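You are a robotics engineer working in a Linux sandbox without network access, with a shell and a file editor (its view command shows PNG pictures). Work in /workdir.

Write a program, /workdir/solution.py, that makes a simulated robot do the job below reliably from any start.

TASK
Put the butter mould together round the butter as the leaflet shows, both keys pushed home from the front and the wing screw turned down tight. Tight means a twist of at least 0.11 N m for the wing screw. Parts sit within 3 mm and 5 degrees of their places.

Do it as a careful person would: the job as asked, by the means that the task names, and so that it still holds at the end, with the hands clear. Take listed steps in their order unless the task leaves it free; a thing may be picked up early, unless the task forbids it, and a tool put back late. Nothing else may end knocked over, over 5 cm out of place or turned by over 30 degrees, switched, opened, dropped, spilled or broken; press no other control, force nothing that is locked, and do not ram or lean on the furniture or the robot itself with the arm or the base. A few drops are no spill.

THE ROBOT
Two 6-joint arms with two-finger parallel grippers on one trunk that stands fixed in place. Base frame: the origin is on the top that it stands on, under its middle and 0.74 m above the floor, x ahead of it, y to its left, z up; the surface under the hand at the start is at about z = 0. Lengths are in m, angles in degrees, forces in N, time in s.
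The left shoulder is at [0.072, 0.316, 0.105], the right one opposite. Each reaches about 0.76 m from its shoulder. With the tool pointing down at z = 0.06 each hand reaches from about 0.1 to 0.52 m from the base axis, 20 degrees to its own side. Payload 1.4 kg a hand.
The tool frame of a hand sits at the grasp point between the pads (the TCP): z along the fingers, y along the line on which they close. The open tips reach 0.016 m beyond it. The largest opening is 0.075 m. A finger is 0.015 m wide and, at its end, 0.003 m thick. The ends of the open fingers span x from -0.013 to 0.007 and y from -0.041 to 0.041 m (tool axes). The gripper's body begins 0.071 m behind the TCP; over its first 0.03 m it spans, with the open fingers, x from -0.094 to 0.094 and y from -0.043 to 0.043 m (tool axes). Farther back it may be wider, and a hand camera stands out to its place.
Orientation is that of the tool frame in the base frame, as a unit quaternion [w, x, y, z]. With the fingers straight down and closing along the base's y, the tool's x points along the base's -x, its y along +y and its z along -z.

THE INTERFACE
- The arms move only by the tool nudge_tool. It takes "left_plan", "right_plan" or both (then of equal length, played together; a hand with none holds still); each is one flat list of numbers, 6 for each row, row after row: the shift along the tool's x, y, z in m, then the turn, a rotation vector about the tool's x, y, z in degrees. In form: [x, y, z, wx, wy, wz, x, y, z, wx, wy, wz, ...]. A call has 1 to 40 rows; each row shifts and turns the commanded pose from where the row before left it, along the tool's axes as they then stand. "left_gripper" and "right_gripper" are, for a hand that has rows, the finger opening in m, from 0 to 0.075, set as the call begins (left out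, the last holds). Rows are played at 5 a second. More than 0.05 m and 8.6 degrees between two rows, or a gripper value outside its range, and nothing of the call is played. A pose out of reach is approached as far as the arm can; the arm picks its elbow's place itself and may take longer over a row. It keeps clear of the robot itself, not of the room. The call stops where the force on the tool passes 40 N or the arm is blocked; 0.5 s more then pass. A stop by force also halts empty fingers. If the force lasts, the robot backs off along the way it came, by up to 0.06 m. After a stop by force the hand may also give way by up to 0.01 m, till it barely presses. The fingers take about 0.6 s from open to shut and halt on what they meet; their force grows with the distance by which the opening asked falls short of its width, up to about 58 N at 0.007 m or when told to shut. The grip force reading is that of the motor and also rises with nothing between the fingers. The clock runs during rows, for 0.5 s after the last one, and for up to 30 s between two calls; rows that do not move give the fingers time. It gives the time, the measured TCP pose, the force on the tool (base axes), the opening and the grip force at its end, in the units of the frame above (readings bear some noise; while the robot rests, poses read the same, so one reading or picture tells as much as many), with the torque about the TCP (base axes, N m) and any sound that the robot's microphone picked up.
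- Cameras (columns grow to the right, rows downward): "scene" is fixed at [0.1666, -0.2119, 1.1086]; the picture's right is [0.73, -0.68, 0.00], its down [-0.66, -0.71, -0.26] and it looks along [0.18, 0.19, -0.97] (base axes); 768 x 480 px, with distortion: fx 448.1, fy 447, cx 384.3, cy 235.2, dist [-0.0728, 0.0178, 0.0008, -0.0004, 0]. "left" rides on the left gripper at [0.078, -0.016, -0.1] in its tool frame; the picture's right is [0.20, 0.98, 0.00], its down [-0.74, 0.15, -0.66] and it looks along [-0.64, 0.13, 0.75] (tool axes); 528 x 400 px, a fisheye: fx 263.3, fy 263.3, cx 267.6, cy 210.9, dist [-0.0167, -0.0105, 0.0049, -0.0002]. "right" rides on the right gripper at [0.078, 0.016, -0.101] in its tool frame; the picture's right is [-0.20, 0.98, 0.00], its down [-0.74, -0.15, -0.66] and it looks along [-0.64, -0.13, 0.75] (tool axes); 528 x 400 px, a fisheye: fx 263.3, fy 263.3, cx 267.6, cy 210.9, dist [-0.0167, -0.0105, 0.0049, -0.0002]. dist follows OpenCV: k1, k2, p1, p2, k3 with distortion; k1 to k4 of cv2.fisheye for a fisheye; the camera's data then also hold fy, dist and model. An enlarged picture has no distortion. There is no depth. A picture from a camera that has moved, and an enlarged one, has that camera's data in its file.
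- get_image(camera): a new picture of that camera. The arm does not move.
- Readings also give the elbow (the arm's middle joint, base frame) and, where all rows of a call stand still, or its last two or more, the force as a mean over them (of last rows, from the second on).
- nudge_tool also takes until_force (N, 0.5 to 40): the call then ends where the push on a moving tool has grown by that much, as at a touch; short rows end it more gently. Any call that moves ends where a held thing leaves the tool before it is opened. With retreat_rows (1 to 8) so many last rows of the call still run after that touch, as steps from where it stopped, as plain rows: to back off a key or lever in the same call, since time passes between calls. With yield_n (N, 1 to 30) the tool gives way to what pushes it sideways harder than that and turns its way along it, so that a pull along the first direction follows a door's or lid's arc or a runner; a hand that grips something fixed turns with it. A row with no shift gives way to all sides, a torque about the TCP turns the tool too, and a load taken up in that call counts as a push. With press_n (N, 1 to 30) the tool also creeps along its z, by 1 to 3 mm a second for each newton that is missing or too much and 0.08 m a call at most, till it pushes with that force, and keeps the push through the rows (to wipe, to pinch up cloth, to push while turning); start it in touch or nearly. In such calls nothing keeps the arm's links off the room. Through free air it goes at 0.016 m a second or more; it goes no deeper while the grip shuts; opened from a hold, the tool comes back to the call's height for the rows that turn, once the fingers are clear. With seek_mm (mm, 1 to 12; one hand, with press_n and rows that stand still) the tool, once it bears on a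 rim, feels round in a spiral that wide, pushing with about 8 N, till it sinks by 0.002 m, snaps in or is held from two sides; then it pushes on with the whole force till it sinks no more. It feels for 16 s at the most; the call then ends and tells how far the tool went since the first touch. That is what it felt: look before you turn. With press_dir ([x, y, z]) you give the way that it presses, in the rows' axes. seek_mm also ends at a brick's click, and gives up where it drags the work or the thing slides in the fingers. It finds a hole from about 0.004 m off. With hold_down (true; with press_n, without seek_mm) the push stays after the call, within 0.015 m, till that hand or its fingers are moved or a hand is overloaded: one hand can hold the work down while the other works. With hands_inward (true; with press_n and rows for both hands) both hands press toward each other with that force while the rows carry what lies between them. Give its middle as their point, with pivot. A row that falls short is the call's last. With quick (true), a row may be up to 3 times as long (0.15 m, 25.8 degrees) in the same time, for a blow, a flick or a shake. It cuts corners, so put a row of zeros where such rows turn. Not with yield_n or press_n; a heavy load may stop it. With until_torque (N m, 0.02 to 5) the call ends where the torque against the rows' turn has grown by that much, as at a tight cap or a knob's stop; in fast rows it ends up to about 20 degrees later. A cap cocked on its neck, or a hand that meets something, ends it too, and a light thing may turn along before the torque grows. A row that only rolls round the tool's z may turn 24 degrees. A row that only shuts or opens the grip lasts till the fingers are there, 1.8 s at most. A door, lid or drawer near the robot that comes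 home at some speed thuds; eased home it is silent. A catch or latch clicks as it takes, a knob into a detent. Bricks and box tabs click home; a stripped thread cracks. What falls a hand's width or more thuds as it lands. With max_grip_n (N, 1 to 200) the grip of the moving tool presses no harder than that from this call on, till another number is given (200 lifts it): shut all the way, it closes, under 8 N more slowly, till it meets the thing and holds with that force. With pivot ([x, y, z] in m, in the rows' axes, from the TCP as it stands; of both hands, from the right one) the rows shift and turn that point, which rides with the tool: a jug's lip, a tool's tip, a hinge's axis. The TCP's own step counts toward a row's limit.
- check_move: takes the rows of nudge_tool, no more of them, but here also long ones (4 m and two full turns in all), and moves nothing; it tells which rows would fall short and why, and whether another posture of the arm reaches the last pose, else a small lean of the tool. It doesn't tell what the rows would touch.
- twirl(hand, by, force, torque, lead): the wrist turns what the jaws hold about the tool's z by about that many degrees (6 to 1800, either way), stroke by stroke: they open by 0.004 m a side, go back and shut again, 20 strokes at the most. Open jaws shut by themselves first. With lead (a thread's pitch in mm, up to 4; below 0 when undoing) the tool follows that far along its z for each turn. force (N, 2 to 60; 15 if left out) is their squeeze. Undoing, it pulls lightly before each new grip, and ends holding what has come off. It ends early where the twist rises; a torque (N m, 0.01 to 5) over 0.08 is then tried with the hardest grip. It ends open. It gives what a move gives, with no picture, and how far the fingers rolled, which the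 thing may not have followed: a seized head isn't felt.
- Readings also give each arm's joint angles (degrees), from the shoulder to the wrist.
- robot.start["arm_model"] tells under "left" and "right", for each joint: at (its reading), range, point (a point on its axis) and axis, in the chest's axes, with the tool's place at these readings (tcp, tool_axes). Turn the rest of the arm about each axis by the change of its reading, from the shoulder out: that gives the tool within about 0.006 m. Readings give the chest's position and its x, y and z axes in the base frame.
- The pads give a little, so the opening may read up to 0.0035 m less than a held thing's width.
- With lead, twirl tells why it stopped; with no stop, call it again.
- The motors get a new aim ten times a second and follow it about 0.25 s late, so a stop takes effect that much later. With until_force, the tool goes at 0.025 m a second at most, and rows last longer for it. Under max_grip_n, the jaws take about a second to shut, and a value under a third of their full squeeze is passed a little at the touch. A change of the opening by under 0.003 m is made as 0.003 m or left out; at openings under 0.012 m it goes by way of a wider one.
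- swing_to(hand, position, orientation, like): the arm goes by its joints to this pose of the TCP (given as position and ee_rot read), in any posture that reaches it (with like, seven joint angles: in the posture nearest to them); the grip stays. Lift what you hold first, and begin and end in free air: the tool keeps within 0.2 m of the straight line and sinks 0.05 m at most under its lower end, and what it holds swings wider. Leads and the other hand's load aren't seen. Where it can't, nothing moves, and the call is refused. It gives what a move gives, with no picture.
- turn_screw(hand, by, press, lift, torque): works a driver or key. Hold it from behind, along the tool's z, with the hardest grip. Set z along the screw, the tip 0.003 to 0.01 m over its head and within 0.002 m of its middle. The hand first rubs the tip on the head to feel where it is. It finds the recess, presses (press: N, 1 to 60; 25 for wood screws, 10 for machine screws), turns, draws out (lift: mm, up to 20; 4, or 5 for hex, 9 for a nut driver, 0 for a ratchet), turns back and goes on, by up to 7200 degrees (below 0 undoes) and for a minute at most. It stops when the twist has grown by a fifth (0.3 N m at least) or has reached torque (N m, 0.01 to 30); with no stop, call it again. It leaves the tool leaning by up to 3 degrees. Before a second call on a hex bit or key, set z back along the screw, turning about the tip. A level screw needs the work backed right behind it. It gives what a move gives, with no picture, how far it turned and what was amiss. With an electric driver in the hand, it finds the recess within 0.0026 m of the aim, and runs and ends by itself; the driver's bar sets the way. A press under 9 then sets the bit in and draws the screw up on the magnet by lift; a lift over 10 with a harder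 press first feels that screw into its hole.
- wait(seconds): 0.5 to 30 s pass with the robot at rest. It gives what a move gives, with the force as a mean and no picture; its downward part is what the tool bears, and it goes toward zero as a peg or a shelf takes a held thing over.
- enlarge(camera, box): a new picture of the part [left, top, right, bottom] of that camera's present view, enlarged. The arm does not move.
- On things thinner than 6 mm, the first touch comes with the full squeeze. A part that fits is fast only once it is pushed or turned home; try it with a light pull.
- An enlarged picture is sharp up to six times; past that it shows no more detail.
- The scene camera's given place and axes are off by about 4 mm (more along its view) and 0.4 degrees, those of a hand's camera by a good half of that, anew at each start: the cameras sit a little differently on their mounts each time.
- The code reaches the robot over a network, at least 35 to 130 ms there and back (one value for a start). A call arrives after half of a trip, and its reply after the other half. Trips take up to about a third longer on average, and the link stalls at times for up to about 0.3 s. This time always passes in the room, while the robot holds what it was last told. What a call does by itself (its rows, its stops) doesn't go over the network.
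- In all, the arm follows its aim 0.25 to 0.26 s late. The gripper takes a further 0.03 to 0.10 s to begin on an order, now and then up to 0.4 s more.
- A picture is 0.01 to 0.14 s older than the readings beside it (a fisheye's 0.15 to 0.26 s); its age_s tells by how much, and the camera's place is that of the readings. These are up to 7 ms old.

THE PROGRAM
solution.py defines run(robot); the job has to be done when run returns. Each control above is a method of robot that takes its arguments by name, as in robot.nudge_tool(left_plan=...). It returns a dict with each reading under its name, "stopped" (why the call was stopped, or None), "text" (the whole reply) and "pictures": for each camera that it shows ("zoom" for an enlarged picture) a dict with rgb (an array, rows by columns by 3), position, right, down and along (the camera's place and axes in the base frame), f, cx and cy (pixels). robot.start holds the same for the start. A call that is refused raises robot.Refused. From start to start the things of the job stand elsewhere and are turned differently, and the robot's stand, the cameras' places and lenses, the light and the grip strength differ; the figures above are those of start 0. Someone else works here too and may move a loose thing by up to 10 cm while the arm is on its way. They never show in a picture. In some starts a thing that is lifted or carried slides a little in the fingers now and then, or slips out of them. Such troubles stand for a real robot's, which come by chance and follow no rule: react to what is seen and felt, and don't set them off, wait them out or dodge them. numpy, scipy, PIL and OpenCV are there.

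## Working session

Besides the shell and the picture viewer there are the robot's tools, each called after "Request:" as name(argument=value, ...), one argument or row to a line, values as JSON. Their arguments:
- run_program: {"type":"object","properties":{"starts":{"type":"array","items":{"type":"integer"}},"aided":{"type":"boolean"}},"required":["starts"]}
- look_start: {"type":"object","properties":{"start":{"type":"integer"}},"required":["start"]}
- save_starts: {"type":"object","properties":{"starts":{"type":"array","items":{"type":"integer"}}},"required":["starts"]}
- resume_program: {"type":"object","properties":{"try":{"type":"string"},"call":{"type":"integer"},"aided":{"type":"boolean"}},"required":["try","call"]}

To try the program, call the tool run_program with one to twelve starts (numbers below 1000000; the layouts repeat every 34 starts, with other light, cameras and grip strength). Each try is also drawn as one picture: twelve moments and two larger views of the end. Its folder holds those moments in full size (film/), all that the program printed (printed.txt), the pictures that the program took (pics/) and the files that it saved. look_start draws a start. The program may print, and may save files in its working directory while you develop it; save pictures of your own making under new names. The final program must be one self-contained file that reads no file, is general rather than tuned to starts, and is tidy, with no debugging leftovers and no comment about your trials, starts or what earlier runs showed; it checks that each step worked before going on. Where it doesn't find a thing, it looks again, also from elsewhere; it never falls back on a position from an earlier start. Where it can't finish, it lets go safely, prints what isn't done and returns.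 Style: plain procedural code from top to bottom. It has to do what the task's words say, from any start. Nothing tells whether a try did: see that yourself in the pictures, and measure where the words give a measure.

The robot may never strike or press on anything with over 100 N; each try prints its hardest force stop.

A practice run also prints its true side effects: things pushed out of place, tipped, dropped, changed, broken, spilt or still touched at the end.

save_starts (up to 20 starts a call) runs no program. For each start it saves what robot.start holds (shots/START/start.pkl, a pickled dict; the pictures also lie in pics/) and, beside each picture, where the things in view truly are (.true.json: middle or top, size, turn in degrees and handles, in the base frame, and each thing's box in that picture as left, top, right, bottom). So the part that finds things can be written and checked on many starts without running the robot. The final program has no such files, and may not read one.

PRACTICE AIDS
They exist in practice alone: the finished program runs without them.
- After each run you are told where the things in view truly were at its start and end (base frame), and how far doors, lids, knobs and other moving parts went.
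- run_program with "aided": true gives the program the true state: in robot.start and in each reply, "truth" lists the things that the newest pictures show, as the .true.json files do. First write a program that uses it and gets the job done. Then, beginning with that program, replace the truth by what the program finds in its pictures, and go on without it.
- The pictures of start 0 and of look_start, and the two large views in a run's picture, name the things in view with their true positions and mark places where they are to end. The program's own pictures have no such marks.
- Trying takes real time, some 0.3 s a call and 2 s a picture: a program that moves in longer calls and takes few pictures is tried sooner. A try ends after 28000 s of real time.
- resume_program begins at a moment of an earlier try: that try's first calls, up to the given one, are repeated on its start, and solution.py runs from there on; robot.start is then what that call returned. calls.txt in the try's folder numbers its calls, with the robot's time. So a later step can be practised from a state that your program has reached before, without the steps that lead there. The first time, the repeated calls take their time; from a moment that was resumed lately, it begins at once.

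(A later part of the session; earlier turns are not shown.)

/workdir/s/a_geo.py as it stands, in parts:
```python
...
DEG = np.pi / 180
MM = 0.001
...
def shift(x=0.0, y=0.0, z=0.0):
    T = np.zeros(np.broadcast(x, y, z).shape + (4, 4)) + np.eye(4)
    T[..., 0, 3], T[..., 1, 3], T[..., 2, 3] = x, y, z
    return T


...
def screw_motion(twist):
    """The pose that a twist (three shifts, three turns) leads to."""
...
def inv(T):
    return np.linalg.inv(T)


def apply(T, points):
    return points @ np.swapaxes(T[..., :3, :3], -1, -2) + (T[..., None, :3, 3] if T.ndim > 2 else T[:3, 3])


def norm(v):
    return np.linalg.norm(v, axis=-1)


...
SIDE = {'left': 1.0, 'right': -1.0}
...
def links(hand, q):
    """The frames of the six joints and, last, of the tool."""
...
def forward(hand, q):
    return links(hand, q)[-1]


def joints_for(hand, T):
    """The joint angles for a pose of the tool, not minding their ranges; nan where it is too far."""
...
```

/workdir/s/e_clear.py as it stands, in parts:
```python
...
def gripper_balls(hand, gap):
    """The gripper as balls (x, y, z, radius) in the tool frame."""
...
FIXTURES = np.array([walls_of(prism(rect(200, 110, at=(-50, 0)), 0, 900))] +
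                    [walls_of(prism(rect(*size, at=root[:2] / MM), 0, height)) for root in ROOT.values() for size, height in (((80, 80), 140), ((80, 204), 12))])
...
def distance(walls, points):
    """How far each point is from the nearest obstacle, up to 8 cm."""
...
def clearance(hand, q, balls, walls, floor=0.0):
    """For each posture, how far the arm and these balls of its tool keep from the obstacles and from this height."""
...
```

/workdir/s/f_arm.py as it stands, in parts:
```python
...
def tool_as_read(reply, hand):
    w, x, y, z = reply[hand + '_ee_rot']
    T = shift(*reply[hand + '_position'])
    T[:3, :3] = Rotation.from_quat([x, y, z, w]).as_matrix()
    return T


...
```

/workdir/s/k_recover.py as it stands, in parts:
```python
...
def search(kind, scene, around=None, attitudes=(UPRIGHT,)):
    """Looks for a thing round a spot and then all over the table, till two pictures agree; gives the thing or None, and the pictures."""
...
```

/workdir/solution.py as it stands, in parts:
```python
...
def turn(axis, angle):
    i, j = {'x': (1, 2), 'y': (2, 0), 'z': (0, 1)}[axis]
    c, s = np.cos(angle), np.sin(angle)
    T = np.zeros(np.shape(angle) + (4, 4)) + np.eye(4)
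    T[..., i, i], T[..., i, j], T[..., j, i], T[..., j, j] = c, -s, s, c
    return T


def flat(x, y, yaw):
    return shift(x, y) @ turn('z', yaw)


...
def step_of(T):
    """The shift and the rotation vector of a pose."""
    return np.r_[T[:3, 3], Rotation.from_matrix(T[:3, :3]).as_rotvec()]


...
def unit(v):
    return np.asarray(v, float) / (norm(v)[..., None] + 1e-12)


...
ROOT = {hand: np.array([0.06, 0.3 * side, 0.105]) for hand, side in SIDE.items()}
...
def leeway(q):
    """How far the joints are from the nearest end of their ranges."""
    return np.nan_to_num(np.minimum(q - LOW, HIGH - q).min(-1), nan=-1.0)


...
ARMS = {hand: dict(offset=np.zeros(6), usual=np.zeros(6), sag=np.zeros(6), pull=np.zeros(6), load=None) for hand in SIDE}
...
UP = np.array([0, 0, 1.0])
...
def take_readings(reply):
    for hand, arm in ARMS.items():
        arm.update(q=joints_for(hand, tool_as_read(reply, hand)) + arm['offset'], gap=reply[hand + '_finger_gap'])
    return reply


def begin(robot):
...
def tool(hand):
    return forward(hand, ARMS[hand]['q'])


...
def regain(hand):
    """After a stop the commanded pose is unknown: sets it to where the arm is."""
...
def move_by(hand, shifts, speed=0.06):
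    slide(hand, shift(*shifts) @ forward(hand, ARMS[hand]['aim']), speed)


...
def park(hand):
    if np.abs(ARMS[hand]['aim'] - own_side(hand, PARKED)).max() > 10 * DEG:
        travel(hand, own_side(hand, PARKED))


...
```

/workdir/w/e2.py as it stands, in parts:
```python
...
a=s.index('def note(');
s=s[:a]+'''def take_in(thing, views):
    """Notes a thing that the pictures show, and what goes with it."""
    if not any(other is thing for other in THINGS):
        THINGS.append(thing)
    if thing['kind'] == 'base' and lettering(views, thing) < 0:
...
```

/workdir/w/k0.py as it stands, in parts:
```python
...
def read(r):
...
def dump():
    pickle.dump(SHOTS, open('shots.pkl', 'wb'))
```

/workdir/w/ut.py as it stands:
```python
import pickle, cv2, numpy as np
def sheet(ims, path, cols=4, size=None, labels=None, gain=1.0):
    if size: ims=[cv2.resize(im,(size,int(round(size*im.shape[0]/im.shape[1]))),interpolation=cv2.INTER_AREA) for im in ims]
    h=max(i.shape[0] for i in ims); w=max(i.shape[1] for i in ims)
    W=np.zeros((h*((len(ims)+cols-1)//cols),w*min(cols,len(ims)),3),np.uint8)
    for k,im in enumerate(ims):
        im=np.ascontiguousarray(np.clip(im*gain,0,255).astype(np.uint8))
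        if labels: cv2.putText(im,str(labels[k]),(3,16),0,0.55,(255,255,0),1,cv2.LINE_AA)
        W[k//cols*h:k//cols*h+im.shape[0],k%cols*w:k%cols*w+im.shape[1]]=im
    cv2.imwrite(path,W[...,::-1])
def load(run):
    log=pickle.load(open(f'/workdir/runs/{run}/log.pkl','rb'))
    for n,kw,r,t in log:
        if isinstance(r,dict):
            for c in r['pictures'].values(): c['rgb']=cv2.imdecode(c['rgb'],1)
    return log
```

View /workdir/w/a.png

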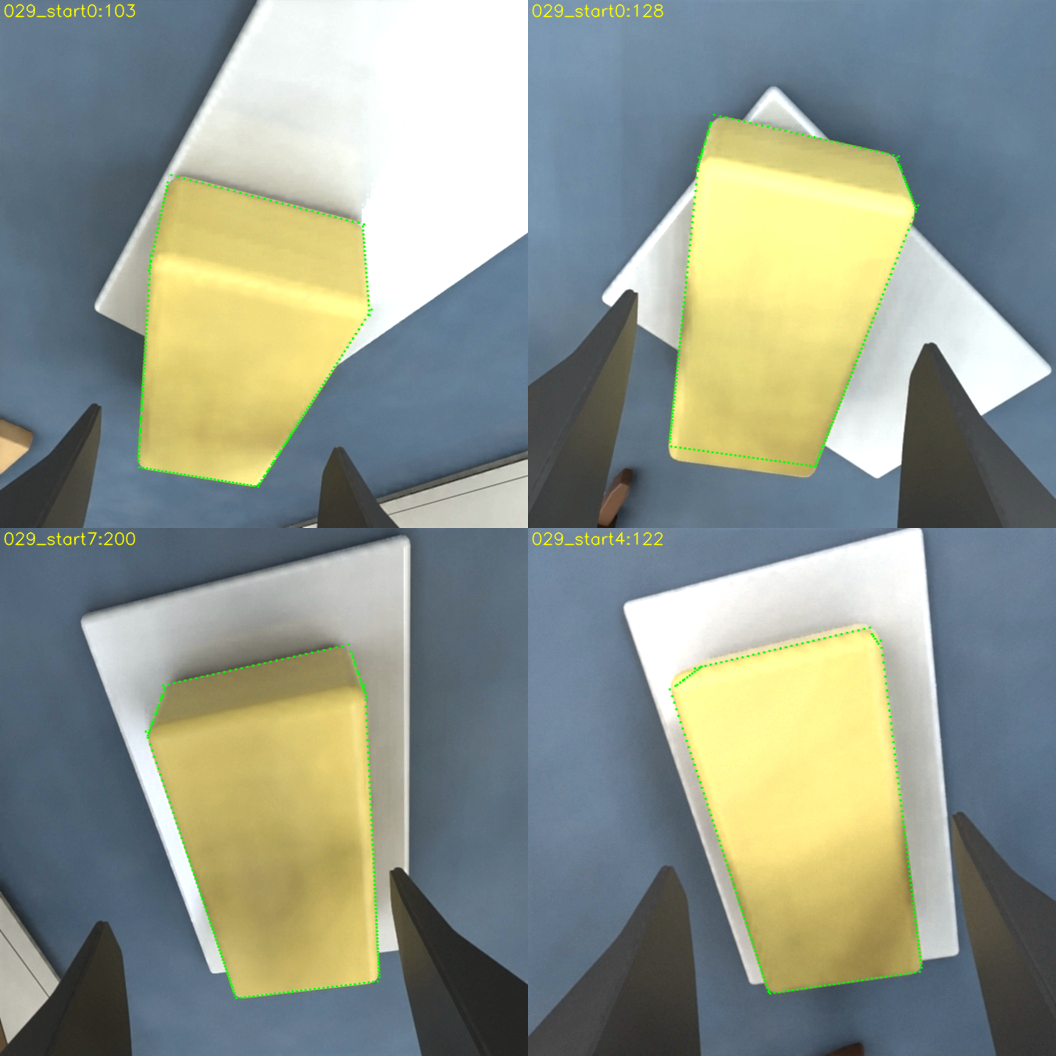

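```bash
cd /workdir; cat > w/t28.py <<'E'
exec(open('/workdir/w/env.py').read())
def series(run):
    log=pickle.load(open(f'/workdir/runs/{run}/log.pkl','rb')); out={h:[] for h in SIDE}
    C={h:tool_as_read(log[0][2],h) for h in SIDE}; last={h:joints_for(h,C[h]) for h in SIDE}
    for i,(n,kw,r,t) in enumerate(log):
        if not isinstance(r,dict): continue
        if n=='swing_to':
            h=kw['hand']; w,x,y,z=kw['orientation']; C[h]=shift(*kw['position']); C[h][:3,:3]=Rotation.from_quat([x,y,z,w]).as_matrix(); last[h]=joints_for(h,tool_as_read(r,h))
        if n=='nudge_tool':
            h='left' if 'left_plan' in kw else 'right'; Q=[joints_for(h,C[h])]
            for row in np.reshape(kw[h+'_plan'],(-1,6)):
                C[h]=C[h]@shift(*row[:3])@screw_motion(np.r_[0,0,0,row[3:]*DEG]); Q.append(joints_for(h,C[h]))
            q=joints_for(h,tool_as_read(r,h)); Q=np.array(Q)
            # direction of the last long commanded run
            d=np.zeros(6)
            for j in range(6):
                v=Q[:,j]; dv=np.diff(v); k=len(dv)-1
                while k>=0 and abs(dv[k])<1e-4: k-=1
                if k<0: continue
                s=np.sign(dv[k]); m=k
                while m>0 and dv[m-1]*s>-1e-4: m-=1
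                if abs(v[-1]-v[m])>3.2*DEG: d[j]=s
            if not r['stopped']: out[h].append((i,Q[-1],q,d,np.array(r[h+'_wrist_force'])))
            last[h]=q
    return out
if __name__=='__main__':
  for s in (0,1,2,4,5,6,7,8,10,13,17,21):
    o=series(f'029_start{s}')
    for h in SIDE:
        if len(o[h])<30: continue
        cmd=np.array([a[1] for a in o[h]]); q=np.array([a[2] for a in o[h]]); d=np.array([a[3] for a in o[h]]); e=(cmd-q)/DEG
        b=[(np.median(e[d[:,j]>0,j])-np.median(e[d[:,j]<0,j]))/2 for j in range(6)]; a=[(np.median(e[d[:,j]>0,j])+np.median(e[d[:,j]<0,j]))/2 for j in range(6)]
        sd=[1.48*np.median(np.abs((e[:,j]-a[j]-b[j]*d[:,j])[d[:,j]!=0])) for j in range(6)]
        print(s,h[0],len(q),'fric',np.array(b),'bias',np.array(a),'sd',np.array(sd))
E
python3 w/t28.py 2>&1 | grep -v Warn
```

```text
0 l 546 fric [0.16 0.73 0.47 0.33 0.28 0.43] bias [ 0.06  0.03 -0.22  0.1  -0.15 -0.03] sd [0.18 0.25 0.4  0.35 0.35 0.24]
1 l 218 fric [0.17 0.52 0.55 0.45 0.45 0.46] bias [ 0.11  0.14 -0.16 -0.05  0.24  0.09] sd [0.18 0.27 0.45 0.3  0.22 0.27]
1 r 47 fric [0.37 0.13 0.47 0.41 0.41 0.31] bias [-0.41  0.01 -0.2   0.02 -0.23 -0.13] sd [0.21 0.39 0.33 0.33 0.04 0.12]
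2 l 284 fric [0.21 0.52 0.5  0.37 0.28 0.26] bias [-0.15  0.02 -0.28 -0.01  0.01  0.07] sd [0.22 0.32 0.3  0.36 0.35 0.31]
2 r 108 fric [0.18 0.43 0.27 0.35 0.41 0.25] bias [-0.05 -0.13  0.01 -0.11 -0.01 -0.12] sd [0.1  0.34 0.35 0.28 0.18 0.13]
4 l 447 fric [0.3  0.54 0.57 0.32 0.42 0.56] bias [ 0.14  0.02 -0.46  0.25  0.08  0.32] sd [0.18 0.44 0.48 0.32 0.16 0.19]
4 r 96 fric [0.19 0.52 0.6  0.27 0.39 0.32] bias [-0.11 -0.26  0.21  0.   -0.08  0.1 ] sd [0.32 0.3  0.25 0.24 0.15 0.23]
5 l 400 fric [0.19 0.59 0.58 0.43 0.36 0.4 ] bias [-0.05 -0.1  -0.17 -0.04 -0.1  -0.08] sd [0.13 0.2  0.3  0.32 0.4  0.22]
5 r 162 fric [0.07 0.45 0.54 0.45 0.39 0.45] bias [-0.23 -0.34  0.01  0.19 -0.08  0.07] sd [0.35 0.69 0.37 0.4  0.22 0.45]
6 l 560 fric [0.12 0.64 0.55 0.41 0.3  0.54] bias [-0.04 -0.2  -0.12  0.11  0.   -0.04] sd [0.18 0.33 0.41 0.33 0.21 0.18]
7 l 271 fric [0.46 0.6  0.51 0.42 0.47 0.47] bias [ 0.07 -0.15 -0.14  0.03  0.05  0.27] sd [0.15 0.36 0.26 0.22 0.3  0.24]
7 r 73 fric [0.28 0.4  0.59 0.37 0.56 0.47] bias [-0.32 -0.14  0.42 -0.44 -0.18 -0.2 ] sd [0.35 0.21 0.58 0.48 0.11 0.31]
8 l 165 fric [0.38 0.54 0.56 0.35 0.32 0.37] bias [ 0.04 -0.09  0.22 -0.29  0.01  0.21] sd [0.5  0.64 0.43 0.64 0.33 0.37]
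10 r 169 fric [0.23 0.66 0.41 0.34 0.45 0.42] bias [-0.07 -0.19  0.28 -0.06 -0.11 -0.34] sd [0.14 0.37 0.48 0.23 0.38 0.22]
13 l 206 fric [0.44 0.43 0.56 0.4  0.54 0.49] bias [-0.08  0.13 -0.19  0.1   0.02  0.01] sd [0.27 0.18 0.38 0.25 0.27 0.13]
13 r 36 fric [0.39 0.3  0.5  0.45 0.45 0.54] bias [ 0.09 -0.08 -0.08  0.09  0.09  0.02] sd [0.13 0.14 0.16 0.18 0.27 0.04]
17 l 180 fric [0.27 0.59 0.37 0.48 0.56 0.27] bias [-0.09 -0.03 -0.18  0.25 -0.07  0.05] sd [0.23 0.35 0.36 0.29 0.31 0.23]
17 r 37 fric [0.18 0.2  0.31 0.32 0.42 0.56] bias [-0.2  -0.06  0.07  0.03 -0.   -0.07] sd [0.3  0.18 0.09 0.22 0.23 0.19]
21 l 791 fric [ 0.69 -0.02  0.78  0.65  0.15  0.99] bias [-0.23  0.34 -1.03  0.51 -0.02 -0.28] sd [0.62 0.75 1.44 0.73 0.31 0.85]
```

```bash
cd /workdir; cat > w/t29.py <<'E'
import sys; a=sys.argv[1:]; __name__='x'
exec(open('/workdir/w/t28.py').read())
o=series(a[0])[a[1]]
for i,c,q,d,F in o:
    if int(a[2])<=i<=int(a[3]): print(i,'cmd',c/DEG,'err',(c-q)/DEG,'dpos',(forward(a[1],c)-forward(a[1],q))[:3,3]/MM,F)
E
python3 w/t29.py 029_start7 right 186 205; python3 w/t29.py 029_start21 left 474 510
```

```text
187 cmd [ 30.92  51.33 -56.07  85.34  -4.8  -50.5 ] err [-0.95 -1.86  4.39  0.57 -0.23  0.52] dpos [ -9.37 -14.02  -4.85] [-3.8 -1.3 -2.3]
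190 cmd [ 30.57  54.38 -51.21  83.12  -4.96 -51.1 ] err [-0.96 -2.82  4.72 -2.45 -0.24 -0.16] dpos [ 0.78 -8.09  2.36] [7.3 4.4 1.2]
193 cmd [ 30.47  54.99 -53.82  83.05  -4.83 -50.92] err [-1.01 -3.09  5.13 -2.06 -0.37 -0.27] dpos [-1.11 -9.5   2.99] [ 4.4  3.  -0.2]
196 cmd [ 30.34  55.07 -54.63  83.26  -4.93 -51.03] err [-0.9  -2.42  3.94 -1.54 -0.22 -0.  ] dpos [-0.59 -8.38  2.66] [-5.4 -3.2 -4.6]
199 cmd [ 30.33  55.49 -55.3   83.77  -4.88 -50.93] err [-0.92 -2.36  4.39 -0.86 -0.14  0.03] dpos [ -3.98 -10.99   0.36] [-4.6 -1.8 -2.1]
202 cmd [ 30.4   53.25 -45.49  76.79  -4.84 -50.83] err [-0.78 -1.42  1.94 -1.22 -0.05  0.15] dpos [ 2.36 -5.94  2.88] [10.1  7.3  2.2]
203 cmd [ 30.4   53.25 -45.49  76.79  -4.84 -50.83] err [-0.76 -1.03  2.02 -1.26  0.14  0.23] dpos [ 2.06 -6.54 -0.52] [7.4 5.6 2.7]
204 cmd [ 30.4   56.27 -54.35  84.03  -4.84 -50.83] err [-0.77 -0.04  0.87 -0.39  0.14  0.16] dpos [ 2.11 -6.61 -3.32] [-13.6  -7.   -4.8]
205 cmd [ 30.69  51.04 -56.66  86.17  -3.7  -50.47] err [-0.72 -2.18  2.39  0.92  0.57  0.4 ] dpos [ -5.72 -12.21   6.93] [10.9  5.6  1. ]
474 cmd [-40.01 -21.51  18.05  81.26 -32.14 -67.89] err [-0.05 -0.85  0.1  -0.71  0.21 -0.14] dpos [ 0.69 -1.64  2.32] [ 2.5 -1.3  1.3]
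477 cmd [-39.96 -22.41  21.59  78.25 -32.08 -67.49] err [ 0.03 -0.63 -0.18 -0.44  0.02  0.16] dpos [ 1.15 -0.87  3.05] [ 1.8 -2.6  1. ]
478 cmd [-39.96 -22.53  22.19  77.77 -32.08 -67.72] err [ 0.01 -0.69  0.04 -0.55 -0.02 -0.25] dpos [ 1.15 -0.92  2.3 ] [ 1.9 -1.8 -0.1]
481 cmd [-39.48 -22.44  22.2   77.5  -32.11 -67.1 ] err [-0.03 -0.88  0.01 -0.26  0.1  -0.33] dpos [-0.09 -0.54  2.78] [ 1.8 -2.   1.5]
484 cmd [-39.76 -22.5   22.03  77.95 -32.14 -67.55] err [-0.36 -0.65 -0.16 -0.34  0.05 -0.51] dpos [ 0.43 -2.3   2.96] [ 2.8 -0.2  0.8]
487 cmd [-39.88 -22.5   21.98  77.82 -32.06 -67.65] err [-0.19 -0.66  0.2  -0.62 -0.14 -0.13] dpos [ 0.86 -1.09  1.57] [ 0.4 -1.8  0.9]
490 cmd [-39.21 -22.43  22.24  77.2  -31.97 -66.51] err [-0.1  -1.    0.3  -0.48  0.18 -0.12] dpos [-0.52 -0.75  1.83] [ 1.9 -3.8  2.4]
493 cmd [-39.07 -22.48  22.26  77.32 -31.79 -66.44] err [-0.27 -0.69  0.24 -0.68  0.16 -0.48] dpos [ 0.49 -2.33  1.22] [ 1.3 -1.3  0.2]
496 cmd [-43.46 -12.73  15.55  76.82 -32.67 -71.7 ] err [-0.3  -0.91  0.11 -0.47 -0.09 -0.66] dpos [ 0.14 -1.67  3.23] [ 1.9 -1.8  1.1]
497 cmd [-43.53 -12.89  15.49  76.89 -32.8  -71.86] err [-0.46 -0.85  0.18 -0.56 -0.08 -0.59] dpos [-0.13 -2.35  2.71] [ 1.4 -0.1  0.3]
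498 cmd [-43.65 -12.92  15.51  76.86 -32.84 -71.88] err [-0.39 -0.37 -0.26 -0.28 -0.03 -0.9 ] dpos [ 0.69 -3.03  2.8 ] [ 0.7 -0.1  0.7]
499 cmd [-43.66 -12.64  15.25  77.02 -32.83 -72.07] err [-0.37 -0.85  0.01 -0.34  0.08 -0.81] dpos [-0.38 -2.29  3.28] [ 3.1 -1.8  1.6]
500 cmd [-43.66 -12.82  15.31  77.05 -32.76 -72.09] err [-0.26 -0.85  0.02 -0.45  0.07 -0.22] dpos [-0.06 -1.76  3.29] [ 1.5 -3.3  0.6]
501 cmd [-43.58 -12.89  15.34  76.99 -32.74 -71.75] err [-0.3  -0.56 -0.33 -0.08  0.23 -0.74] dpos [-0.26 -2.56  3.53] [ 1.7 -2.6  1.4]
502 cmd [-43.58 -13.05  17.14  75.5  -32.64 -71.93] err [-0.19 -0.7   0.11 -0.49  0.11 -0.24] dpos [ 0.13 -1.68  2.26] [ 1.2 -3.7  3. ]
503 cmd [-43.58 -13.3   19.1   73.79 -32.64 -71.93] err [-0.09 -0.21 -0.47 -0.18 -0.06 -0.09] dpos [ 1.53 -1.78  3.19] [-0.3 -2.   0.5]
504 cmd [-43.58 -13.51  21.01  72.09 -32.64 -71.93] err [-0.08 -0.52 -0.05 -0.48 -0.09 -0.01] dpos [ 1.24 -1.28  2.52] [ 1.4 -1.2  0.5]
505 cmd [-43.58 -13.67  22.88  70.38 -32.64 -71.93] err [-0.01 -0.64  0.03 -0.55 -0.02 -0.03] dpos [ 1.24 -1.19  2.55] [ 1.1 -1.9  1.2]
506 cmd [-43.58 -13.77  24.71  68.66 -32.64 -71.93] err [ 0.03 -0.66 -0.12 -0.4  -0.01  0.01] dpos [ 1.34 -1.09  3.28] [ 1.8 -1.9  0.5]
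507 cmd [-43.58 -13.83  26.49  66.93 -32.64 -71.93] err [-0.04 -0.65  0.5  -0.85  0.01 -0.  ] dpos [ 0.75 -0.99  0.41] [ 1.7 -3.4  4.4]
510 cmd [-43.59 -10.99  13.32  79.04 -32.04 -72.27] err [-0.13  0.28 -1.87  1.05  0.28 -0.3 ] dpos [ 0.92 -2.79  7.03] [-2.   2.1 -4.8]
```

```bash
cd /workdir; cat > w/t30.py <<'E'
import sys; __name__='x'
exec(open('/workdir/w/t28.py').read())
FR=np.array([0.25,0.55,0.5,0.38,0.4,0.43])*DEG
for s in (0,4,6,7,21):
  o=series(f'029_start{s}')
  for h in SIDE:
    rows=[r for r in o[h] if (r[3]!=0).sum()>=4]
    for part in np.array_split(np.arange(len(rows)),max(1,len(rows)//25)):
        R=[rows[k] for k in part]
        if len(R)<8: continue
        C=forward(h,np.array([r[1] for r in R])); q=np.array([r[2] for r in R]); d=np.array([r[3] for r in R])
        P=shift(0.3,0,0.1)
        def res(x): return np.nan_to_num(((joints_for(h,P@screw_motion(x*[MM,MM,MM,DEG,DEG,DEG])@inv(P)@C)-q-FR*d)/DEG*(d!=0))).ravel()
        f=least_squares(res,np.zeros(6),loss='soft_l1',f_scale=.3)
        print(s,h[0],R[0][0],R[-1][0],np.round(f.x,1),'rms %.2f -> %.2f'%(res(np.zeros(6)).std(),f.fun.std()))
E
python3 w/t30.py 2>&1 | grep -v Warn
```

```text
0 l 3 974 [-0.   0.4 -1.2  0.1 -0.1 -0.1] rms 0.41 -> 0.39
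4 l 3 885 [-0.7 -0.3 -2.9  0.1  0.2  0. ] rms 0.47 -> 0.35
4 r 7 566 [ 0.6 -0.2 -0.2 -0.1 -0.1  0.1] rms 0.29 -> 0.28
6 l 3 985 [ 1.1  0.6 -0.5  0.   0.1  0. ] rms 0.63 -> 0.61
6 r 7 547 [ 0.2 -0.1 -1.3 -0.2  0.1  0. ] rms 0.26 -> 0.21
7 l 3 728 [ 1.   0.  -1.1  0.   0.1  0.2] rms 0.30 -> 0.25
7 r 7 675 [-1.   1.1  0.5 -0.1 -0.1  0.2] rms 0.31 -> 0.26
21 l 3 1428 [-1.5  0.2 -2.4  0.2  0.2 -0.2] rms 0.81 -> 0.80
```

```bash
cd /workdir; python3 w/t29.py 029_start7 right 0 260 | awk 'NR%2==0' | cut -c1-170; python3 w/t29.py 029_start21 left 500 1400 | awk 'NR%25==0' | cut -c1-170
```

```text
7 cmd [-25.25 -30.7   10.6   79.4    0.45  -0.45] err [-0.74 -0.31  0.79 -0.83  0.18  0.09] dpos [ 0.07 -3.07 -1.94] [3.9 0.6 3.7]
22 cmd [ 25.25 -19.3   -5.6   84.6   -0.45   0.45] err [-0.2  -0.05 -0.88  0.77 -0.71  0.06] dpos [-2.5   0.33  3.37] [-0.5 -3.  -3.1]
26 cmd [-20.25 -10.7   -4.4   82.6   -4.55 105.45] err [-0.58 -0.46  0.26  0.38  0.11  0.03] dpos [-3.53 -2.24 -0.07] [ 3.8 -2.6  4.6]
43 cmd [ 42.42  14.79  -9.02  77.78 -36.93  74.24] err [-0.46 -0.89  0.8  -0.25  0.56 -0.73] dpos [ 1.04 -4.44  0.06] [3.1 1.8 1.2]
47 cmd [-23.6  -30.03   9.58  77.94  -1.88  -0.7 ] err [-0.36  0.01 -0.73  0.64  0.75 -0.56] dpos [-2.73 -2.95  2.68] [0.8 1.6 1.2]
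91 cmd [ 32.93  17.22  17.96  29.05  -6.73 -11.81] err [-0.56  0.75  0.71 -0.48  0.71 -0.86] dpos [ 1.45 -6.97 -8.3 ] [-0.6  1.6  0.7]
95 cmd [ 32.99  18.68  20.16  25.44  -6.52 -11.58] err [-0.48  0.64  0.96 -0.81  0.37 -0.62] dpos [ 0.09 -5.75 -8.34] [-1.7 -0.9  2. ]
97 cmd [ 32.99  13.42   9.67  39.78  -6.52 -11.58] err [-0.37 -0.98 -0.55  0.53  0.36 -0.53] dpos [ 3.11 -2.78  8.82] [-1.1  0.1 -3.8]
103 cmd [ 50.    48.41 -28.91  49.67 -17.64 -38.96] err [-0.5   0.47  1.04 -0.52  0.63 -0.76] dpos [ 3.65 -6.32 -9.48] [0.6 2.  2.5]
105 cmd [ 50.    48.82 -25.98  46.34 -17.64 -38.96] err [-0.51  1.07  2.76 -2.35  0.71 -0.78] dpos [  2.84  -7.81 -22.14] [1.3 0.9 0. ]
107 cmd [ 50.    48.89 -40.98  61.26 -17.64 -38.96] err [-0.36  0.01  1.63 -0.5   0.58 -0.46] dpos [ 1.87 -5.93 -8.52] [ -9.1 -10.   -4.3]
134 cmd [ 39.68  13.81 -22.15  70.6  -19.09  81.08] err [-0.83 -1.18  1.74 -1.15  0.62 -0.21] dpos [ 4.46 -6.16 -0.92] [3.  3.4 2.8]
187 cmd [ 30.92  51.33 -56.07  85.34  -4.8  -50.5 ] err [-0.95 -1.86  4.39  0.57 -0.23  0.52] dpos [ -9.37 -14.02  -4.85] [-3.8 -1.3 -2.3]
193 cmd [ 30.47  54.99 -53.82  83.05  -4.83 -50.92] err [-1.01 -3.09  5.13 -2.06 -0.37 -0.27] dpos [-1.11 -9.5   2.99] [ 4.4  3.  -0.2]
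199 cmd [ 30.33  55.49 -55.3   83.77  -4.88 -50.93] err [-0.92 -2.36  4.39 -0.86 -0.14  0.03] dpos [ -3.98 -10.99   0.36] [-4.6 -1.8 -2.1]
203 cmd [ 30.4   53.25 -45.49  76.79  -4.84 -50.83] err [-0.76 -1.03  2.02 -1.26  0.14  0.23] dpos [ 2.06 -6.54 -0.52] [7.4 5.6 2.7]
205 cmd [ 30.69  51.04 -56.66  86.17  -3.7  -50.47] err [-0.72 -2.18  2.39  0.92  0.57  0.4 ] dpos [ -5.72 -12.21   6.93] [10.9  5.6  1. ]
211 cmd [ 69.08  16.1    1.52  67.11  -3.5  -12.19] err [-0.73  0.83  0.61 -0.64 -0.3  -0.04] dpos [ 3.05 -1.17 -7.09] [0.  0.7 0.5]
217 cmd [ 68.86  15.36   4.88  63.89  -3.74 -11.64] err [-0.59  0.42  0.97 -1.01 -0.24  0.02] dpos [ 2.28 -1.28 -6.47] [-0.4  1.   0.8]
221 cmd [ 68.64  15.55   5.35  63.18  -3.84 -11.5 ] err [-0.88  0.69  0.42 -0.47 -0.54 -0.24] dpos [ 3.3  -1.43 -5.49] [-1.2 -0.3 -0.1]
227 cmd [ 68.63  15.66   6.36  62.04  -3.86 -11.54] err [-0.67  0.45  0.99 -1.02 -0.15  0.09] dpos [ 2.8  -1.74 -6.73] [-0.6  0.9  1.2]
229 cmd [ 68.63  15.48  -8.27  76.86  -3.86 -11.54] err [-0.61  0.99 -0.22  0.11 -0.27  0.14] dpos [ 2.76  0.1  -4.29] [-2.  -4.6 -3.3]
540 cmd [-43.6  -11.53  13.33  78.93 -32.54 -72.4 ] err [-0.23 -0.77 -0.14 -0.14  0.14 -0.44] dpos [-0.53 -1.47  3.53] [ 1.5 -0.8  2.5]
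573 cmd [-43.58 -13.46  25.48  68.25 -32.41 -72.23] err [-0.05 -0.52 -0.18 -0.2   0.14 -0.01] dpos [ 0.56 -1.36  2.77] [ 1.4 -3.9  1.5]
624 cmd [-43.7  -11.83  13.8   78.82 -32.24 -72.75] err [-0.74 -0.26 -0.52  0.07  0.07 -1.13] dpos [-0.49 -4.31  3.32] [ 2.  -1.3  0.5]
659 cmd [-44.16 -12.64  21.38  71.79 -32.51 -72.81] err [-0.22 -0.25 -0.8   0.04  0.1  -0.58] dpos [ 1.49 -3.26  4.7 ] [ 1.8 -1.1  0.6]
702 cmd [-43.53 -10.95  12.91  78.83 -32.26 -72.38] err [-0.44  0.18 -1.28  0.32  0.22 -0.76] dpos [ 1.16 -4.71  5.02] [ 2.4 -0.6  1.8]
739 cmd [-44.21 -12.1   18.99  74.73 -32.17 -73.16] err [-0.86  0.38 -1.44  1.43  0.11 -1.44] dpos [-1.73 -4.08  4.77] [ 2.3 -4.9  2.3]
776 cmd [-45.41 -12.11  15.63  77.92 -33.41 -74.32] err [-0.97  0.1  -1.28  1.15 -0.1  -1.48] dpos [-1.56 -4.06  5.35] [ 2.3 -2.1  0.3]
811 cmd [-41.21 -21.34  20.4   79.45 -32.1  -69.17] err [-1.62  0.49 -1.67  0.97 -0.21 -1.93] dpos [-0.06 -7.11  6.14] [ 1.6  0.7 -0.9]
854 cmd [-45.67 -11.06  13.64  74.83 -30.63 -74.01] err [-2.47  0.79 -2.62 -3.98  2.55 -2.89] dpos [  9.25 -34.65   9.11] [0.9 3.  2.5]
891 cmd [-45.42  -8.48  10.57  80.01 -31.5  -72.98] err [-1.75  1.22 -2.79  2.71  0.23 -2.27] dpos [-4.08 -8.18  7.04] [-1.9  2.6 -4.5]
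928 cmd [-41.19 -19.81  19.99  77.67 -31.54 -67.78] err [-2.26  0.61 -1.55  1.64 -0.48 -2.79] dpos [-2.75 -7.65  4.98] [ 1.  -1.5  2.1]
967 cmd [-45.32 -10.74  18.01  73.35 -32.29 -72.52] err [-1.44  0.14 -1.11  1.   -0.1  -1.85] dpos [-2.46 -6.42  4.42] [ 2.2 -2.5  1.2]
1010 cmd [-41.02 -19.18  19.17  78.42 -31.35 -67.65] err [-1.73  0.86 -1.81  1.51 -0.29 -2.25] dpos [-1.15 -6.96  5.34] [ 1.8 -1.9  1.4]
1053 cmd [-44.92  -9.94  12.37  78.54 -31.95 -72.47] err [-1.2   0.67 -1.94  1.02  0.19 -1.53] dpos [-0.37 -7.92  5.95] [ 1.5 -1.5 -0.5]
1096 cmd [-41.03 -19.13  19.85  77.26 -31.81 -67.49] err [-1.53  1.35 -1.94  1.07  0.02 -2.02] dpos [ 0.72 -8.73  4.34] [ 1.5 -0.5  1.1]
1135 cmd [-44.97 -10.07  17.99  72.81 -32.47 -71.99] err [-1.03  0.79 -1.48  0.77  0.04 -1.38] dpos [ 0.15 -6.94  3.61] [ 2.2 -2.9  0.9]
1178 cmd [-40.75 -18.44  19.12  78.12 -31.41 -67.73] err [-1.57  1.76 -2.2   1.22 -0.38 -2.28] dpos [ 1.99 -8.49  4.48] [ 0.9 -0.1  0.7]
1227 cmd [-45.18  -9.5   12.48  78.7  -32.04 -72.83] err [-1.3   1.03 -1.53  0.5   0.03 -1.63] dpos [ 0.6  -8.89  2.9 ] [ 1.7 -1.7  0.7]
1260 cmd [-41.39 -18.03  15.93  80.48 -31.83 -67.91] err [-1.75  1.42 -1.53  0.52 -0.34 -2.04] dpos [ 1.75 -9.35  2.62] [ 1.3 -1.4 -1.1]
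1305 cmd [-45.04  -8.82  12.02  77.96 -32.58 -72.28] err [-1.25  1.14 -1.44  0.33 -0.04 -1.67] dpos [ 1.25 -9.1   2.17] [ 2.5 -2.4  1.2]
1340 cmd [-40.76 -18.49  19.12  77.9  -31.35 -67.67] err [-1.66  1.49 -1.31  0.14 -0.2  -2.14] dpos [ 2.5  -9.99  1.47] [ 1.7 -0.1  0.7]
1389 cmd [-44.27  -9.69  13.    77.05 -32.43 -71.26] err [-1.06  1.71 -1.73  0.18 -0.05 -1.51] dpos [ 3.36 -9.77  1.47] [ 1.6 -0.3  0.4]
```

```bash
cd /workdir; cat s/[a-f]_*.py > solution.py; cat >> solution.py <<'E'
import pickle
def run(robot):
    begin(robot); out=[]; rng=np.random.default_rng(0)
    for hand in SIDE: move_by(hand, 0.12*UP, 0.15)
    for hand in SIDE: park(hand)
    hand='left'
    for d in ((0.008,0,0),(-0.008,0,0),(0,0.008,0),(0,-0.008,0),(0,0,0.008),(0,0,-0.008)):
        T=shift(*d)@tool(hand); x,y,z,w=Rotation.from_matrix(T[:3,:3]).as_quat()
        r=take_readings(robot.swing_to(hand=hand,position=T[:3,3].tolist(),orientation=[float(w),float(x),float(y),float(z)]))
        a=np.round((T-tool(hand))[:3,3]/MM,1); f=r['left_wrist_force']
        r=take_readings(robot.nudge_tool(left_plan=[0]*18)); b=np.round((T-tool(hand))[:3,3]/MM,1)
        print(d,a,f,'then',b,r['left_wrist_force'])
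    regain(hand); regain('right')
    for n in range(260):
        hand=list(SIDE)[n%4==3]; arm=ARMS[hand]
        while True:
            rad,az=rng.uniform(0.04,0.2),rng.uniform(-2,2)
            at=ROOT[hand][:2]+rad*np.array([np.cos(az),np.sin(az)]) if n%3 else np.array([rng.uniform(0.0,0.15),SIDE[hand]*rng.uniform(-0.08,0.2)])
            T=flat(*at,rng.uniform(-np.pi,np.pi))@shift(z=rng.uniform(0.018,0.17))@turn('y',rng.uniform(-0.6,0.6))@turn('x',np.pi)
            out_dir=unit(np.r_[at-ROOT[hand][:2],0]) if n%3 else unit(np.r_[rng.uniform(0.3,1),SIDE[hand]*rng.uniform(0,1),0])
            P=np.array([shift(*out_dir*s)@T for s in np.linspace(0.18,0,30)]); q=joints_for(hand,P)
            k=int(np.cumprod(leeway(q)>2*DEG).sum())
            if k>12: break
        way=np.vstack([np.linspace(arm['aim'],q[0],10)[1:-1],q[:k]]); C=arm['command']; rows=[]
        for F in forward(hand,way):
            s=step_of(inv(C)@F); rows.append(np.r_[s[:3],s[3:]/DEG]); C=F
        try: r=robot.check_move(**{hand+'_plan':np.ravel(rows).tolist()}); out.append((hand,way,r['text']))
        except robot.Refused as e: print(e)
    pickle.dump(out,open('probe.pkl','wb'))
    for o in out[:3]: print(o[2][:600])
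E
```

```text
(no output)
```

Request:
run_program(
  starts=[0],
)

```text
start 0: the program ran to its end; ended at 31 s after 278 calls; force stops 0; side effects: none; picture: runs/030_start0/film.png
truly, at the start (base frame, m): mould base middle [0.442, 0.229, 0.078], turned 38.0 degrees; pattern block middle [0.179, 0.032, 0.006], turned 130.0 degrees; block of butter middle [0.463, -0.05, 0.021], turned 118.0 degrees; pressing block middle [0.407, -0.219, 0.017], turned 86.0 degrees; long side middle [0.389, 0.564, 0.037], turned -96.0 degrees; end board middle [0.309, 0.572, 0.033], turned -96.0 degrees; wooden key middle [0.324, -0.008, 0.009], turned -73.0 degrees; long side middle [0.428, 0.559, 0.037], turned -96.0 degrees; end board middle [0.349, 0.568, 0.033], turned -96.0 degrees; wooden key middle [0.219, -0.133, 0.009], turned 38.0 degrees; bridge bar middle [0.205, 0.262, 0.008], turned 66.0 degrees; wing screw middle [0.47, 0.554, 0.032], turned -96.0 degrees; drying block middle [0.39, 0.563, 0.01], turned -96.0 degrees; butter slab middle [0.458, -0.005, 0.003], turned -85.0 degrees; leaflet middle [0.706, -0.109, 0.133], turned -90.0 degrees
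truly, at the end (base frame, m): mould base middle [0.442, 0.229, 0.078], turned 38.0 degrees; pattern block middle [0.179, 0.032, 0.006], turned 130.0 degrees; block of butter middle [0.463, -0.05, 0.021], turned 118.0 degrees; pressing block middle [0.407, -0.219, 0.017], turned 86.0 degrees; long side middle [0.389, 0.564, 0.037], turned -96.0 degrees; end board middle [0.309, 0.572, 0.033], turned -96.0 degrees; wooden key middle [0.324, -0.008, 0.009], turned -73.0 degrees; long side middle [0.428, 0.559, 0.037], turned -96.0 degrees; end board middle [0.349, 0.568, 0.033], turned -96.0 degrees; wooden key middle [0.219, -0.133, 0.009], turned 38.0 degrees; bridge bar middle [0.205, 0.262, 0.008], turned 66.0 degrees; wing screw middle [0.47, 0.554, 0.032], turned -96.0 degrees; drying block middle [0.39, 0.563, 0.01], turned -96.0 degrees
(0.008, 0, 0) [2.9 1.1 2.5] [-2.3, 1.2, -2.8] then [2.9 1.1 2.4] [-1.5, 0.7, -2.8]
(-0.008, 0, 0) [-3.1 -0.4 -2. ] [2.5, -1.1, 2.4] then [-2.4 -1.  -2. ] [1.8, -0.5, 2.1]
(0, 0.008, 0) [2.  0.9 0.8] [0.5, -2.0, -0.3] then [1.8 0.8 1.1] [-0.2, -2.8, -0.4]
(0, -0.008, 0) [-2.1 -1.4 -0.6] [0.3, 3.1, 0.9] then [-2.2 -1.4 -0.6] [0.8, 2.4, 1.1]
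(0, 0, 0.008) [0.  0.3 1.9] [-1.4, -1.2, -3.7] then [-0.1  0.3  1.9] [-1.1, 0.2, -3.4]
(0, 0, -0.008) [-0.3  0.  -0.9] [0.7, 1.4, 3.0] then [-0.3  0.1 -0.8] [1.0, 1.3, 2.6]
left hand would fall short: row 35, 36, 37, 38 (row 35: the arm would meet the robot's body; short by 0.008 m and 0.0 degrees; no clear posture reaches the last pose from here; it does with the tool turned by [-6.0, 14.0, -2.0] degrees about the base axes)
every row is in reach
every row is in reach
```

```bash
cd /workdir; cat > w/t31.py <<'E'
exec(open('/workdir/w/env.py').read())
import re, collections
out=pickle.load(open('runs/030_start0/probe.pkl','rb')); cnt=collections.Counter(); B=[]; OK=[]
for hand,way,text in out:
    m=re.search(r'\(row (\d+): ([^;]*);',text)
    if not m: cnt['ok']+=1; OK+=[(hand,q) for q in way[8:]]; continue
    cnt[m[2]]+=1; k=int(m[1])-1
    OK+=[(hand,q) for q in way[8:k]]
    if k>8: B.append((hand,way[k],m[2]))
print(cnt)
def parts(hand,q):
    fr=links(hand,q); b=gripper_balls(hand,0.075); P=apply(fr[6],b[:,:3])
    d=[(distance(FIXTURES[k:k+1],P)-b[:,3]).min() for k in (0,1 if hand=='left' else 3)]
    ua=apply(inv(fr[1]),P); ua[:,2]-=np.clip(ua[:,2],0,.264); u=(norm(ua)-b[:,3])
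    return np.r_[d,u.min()-0.05,clearance(hand,q,b,FIXTURES,-1)]/MM, b[u.argmin(),:3]/MM
R=[(parts(h,q),h,q,why) for h,q,why in B]
for (d,w),h,q,why in sorted(R,key=lambda r:-r[0][0][-1])[:40]: print(h[0],np.round(d),np.round(w),np.round(q/DEG),np.round(forward(h,q)[:3,3]/MM),why[-12:])
pickle.dump((B,OK),open('w/probe2.pkl','wb'))
E
python3 w/t31.py
```

```text
Counter({'ok': 131, "the arm would meet the robot's body": 129})
l [49. 49. 50. 29.] [-94.  60. -68.] [  85.  -17.   59.   45.   19. -100.] [170. 475.  21.] robot's body
r [49. 49. 31. 29.] [  92.   18. -114.] [-100.    2.   38.   72.   -7.   18.] [  72. -433.   52.] robot's body
r [49. 49. 28. 28.] [  9. -58. -45.] [-102.  -14.   44.   67.   -5.   36.] [  70. -440.   59.] robot's body
l [49. 49. 27. 22.] [-40.  60. -60.] [ 90. -22.  55.  59.   9. -81.] [130. 447.  38.] robot's body
l [49. 27. 15. 15.] [ 11.  60. -62.] [-24. -10.  53.  63.  21. -51.] [123. 173.  41.] robot's body
l [49. 22. 14. 14.] [-40. -60. -60.] [ 25. -14.  56.  64. -28.  58.] [102. 442.  52.] robot's body
l [49. 26. 14. 14.] [-94.  60. -68.] [ 106.  -25.   54.   61.   -3. -110.] [ 47. 465.  33.] robot's body
l [49. 23. 13. 13.] [-60.  57. -42.] [ 107.  -25.   49.   72.  -17. -112.] [  8. 435.  52.] robot's body
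l [49. 27. 12. 12.] [ 11.  60. -62.] [-57. -20.  49.  64.   3. -40.] [ 98. 175.  50.] robot's body
r [49. 25. 12. 12.] [  9.  58. -45.] [-122.  -29.   48.   74.  -23.  -98.] [   9. -428.   67.] robot's body
r [49. 25.  8.  8.] [  92.   18. -114.] [-74.  -3.  44.  66.  -4.  13.] [ 114. -408.   36.] robot's body
l [49. 15.  4.  4.] [-40. -60. -60.] [ 60. -29.  58.  67. -27.  76.] [ 15. 446.  69.] robot's body
l [49. 16.  3.  3.] [ 11.  60. -62.] [ 53. -32.  51.  70. -24. -86.] [120. 423.  63.] robot's body
l [49. 18.  3.  3.] [-40. -60. -60.] [-14. -31.  60.  62. -15.  86.] [196. 354.  40.] robot's body
l [49.  7.  3.  3.] [  86.  -18. -108.] [ 89. -33.  56.  59.  -4. -23.] [ 69. 422.  44.] robot's body
r [49. 23.  1.  1.] [ 11.  60. -62.] [ 59. -31.  54.  61. -10. -58.] [ 136. -188.   45.] robot's body
l [49. 12.  0.  0.] [ 11.  60. -62.] [-16. -18.  58.  58.   9. -50.] [144. 213.  19.] robot's body
l [49.  7. -0. -0.] [-68.  34. -78.] [  6. -34.  66.  60.  22. -86.] [174. 209.  33.] robot's body
l [45. 15. -1. -1.] [  86.  -18. -108.] [-67. -32.  61.  46.  13.  40.] [111. 155.  18.] robot's body
l [22. 12. -1. -1.] [-70.  59. -47.] [ -54.  -30.   51.   73.   -9. -110.] [129. 180.  58.] robot's body
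l [49. 11. -2. -2.] [  9. -58. -45.] [131. -31.  47.  80.  28. 103.] [ 13. 415.  80.] robot's body
l [49. 24. -3. -3.] [-40. -60. -60.] [ 19. -27.  55.  73.  28. 112.] [185. 300.  40.] robot's body
l [49. 11. -3. -3.] [-40. -60. -60.] [ 43. -32.  57.  65.   1.  95.] [128. 418.  38.] robot's body
r [49.  9. -3. -3.] [  7.  46. -15.] [ 46. -16.  43.  80.   8. -26.] [ 152. -264.   88.] robot's body
r [49.  6. -4. -4.] [  9. -58. -45.] [ 13. -33.  52.  70.   1.  70.] [ 164. -237.   62.] robot's body
l [49. 20. -4. -4.] [  9.  58. -45.] [-25. -30.  48.  73.   1. -33.] [137. 234.  75.] robot's body
l [49. 17. -4. -4.] [ 11.  60. -62.] [  7. -37.  61.  58. -17. -61.] [184. 326.  28.] robot's body
r [49. 19. -4. -4.] [  92.   18. -114.] [-57. -17.  49.  66.  -2.  13.] [ 131. -382.   47.] robot's body
l [49. 23. -5. -5.] [  86.  -18. -108.] [-72. -43.  46.  74.   9.  34.] [ 92. 201. 100.] robot's body
l [49.  7. -5. -5.] [-37. -50. -24.] [  3. -37.  44.  86. -10.  75.] [145. 376. 116.] robot's body
l [49.  2. -5. -5.] [-82. -60. -50.] [ 53. -36.  48.  77. -11.  96.] [ 77. 444.  96.] robot's body
l [49.  1. -5. -5.] [  7.  52. -30.] [ 51. -37.  44.  78.  -9. -63.] [140. 379.  99.] robot's body
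r [49. 14. -5. -5.] [  9. -58. -45.] [-46. -35.  52.  71.  14.  83.] [ 147. -386.   59.] robot's body
l [49. 33. -6. -6.] [  92.  -18. -114.] [ 72. -19.  43.  71.   1.  -9.] [104. 408.  73.] robot's body
l [49.  8. -6. -6.] [-60. -57. -42.] [-45. -25.  48.  84. -28.  56.] [188. 326. 116.] robot's body
l [49.  9. -6. -6.] [-82.  60. -50.] [-41. -27.  52.  78.  32. -66.] [ 47. 151. 107.] robot's body
l [49.  3. -6. -6.] [-50. -55. -37.] [ 46. -36.  47.  81.  -7.  80.] [ 85. 419.  98.] robot's body
r [49.  4. -6. -6.] [  9. -58. -45.] [ 27. -26.  47.  74.  -6.  49.] [ 128. -208.   78.] robot's body
l [49.  7. -6. -6.] [  7. -43.   0.] [ 34. -15.  39.  84. -10.  27.] [106. 389. 104.] robot's body
l [49.  4. -7. -7.] [  7.  46. -15.] [ 30. -50.  47.  80. -15. -48.] [129. 354. 106.] robot's body
```

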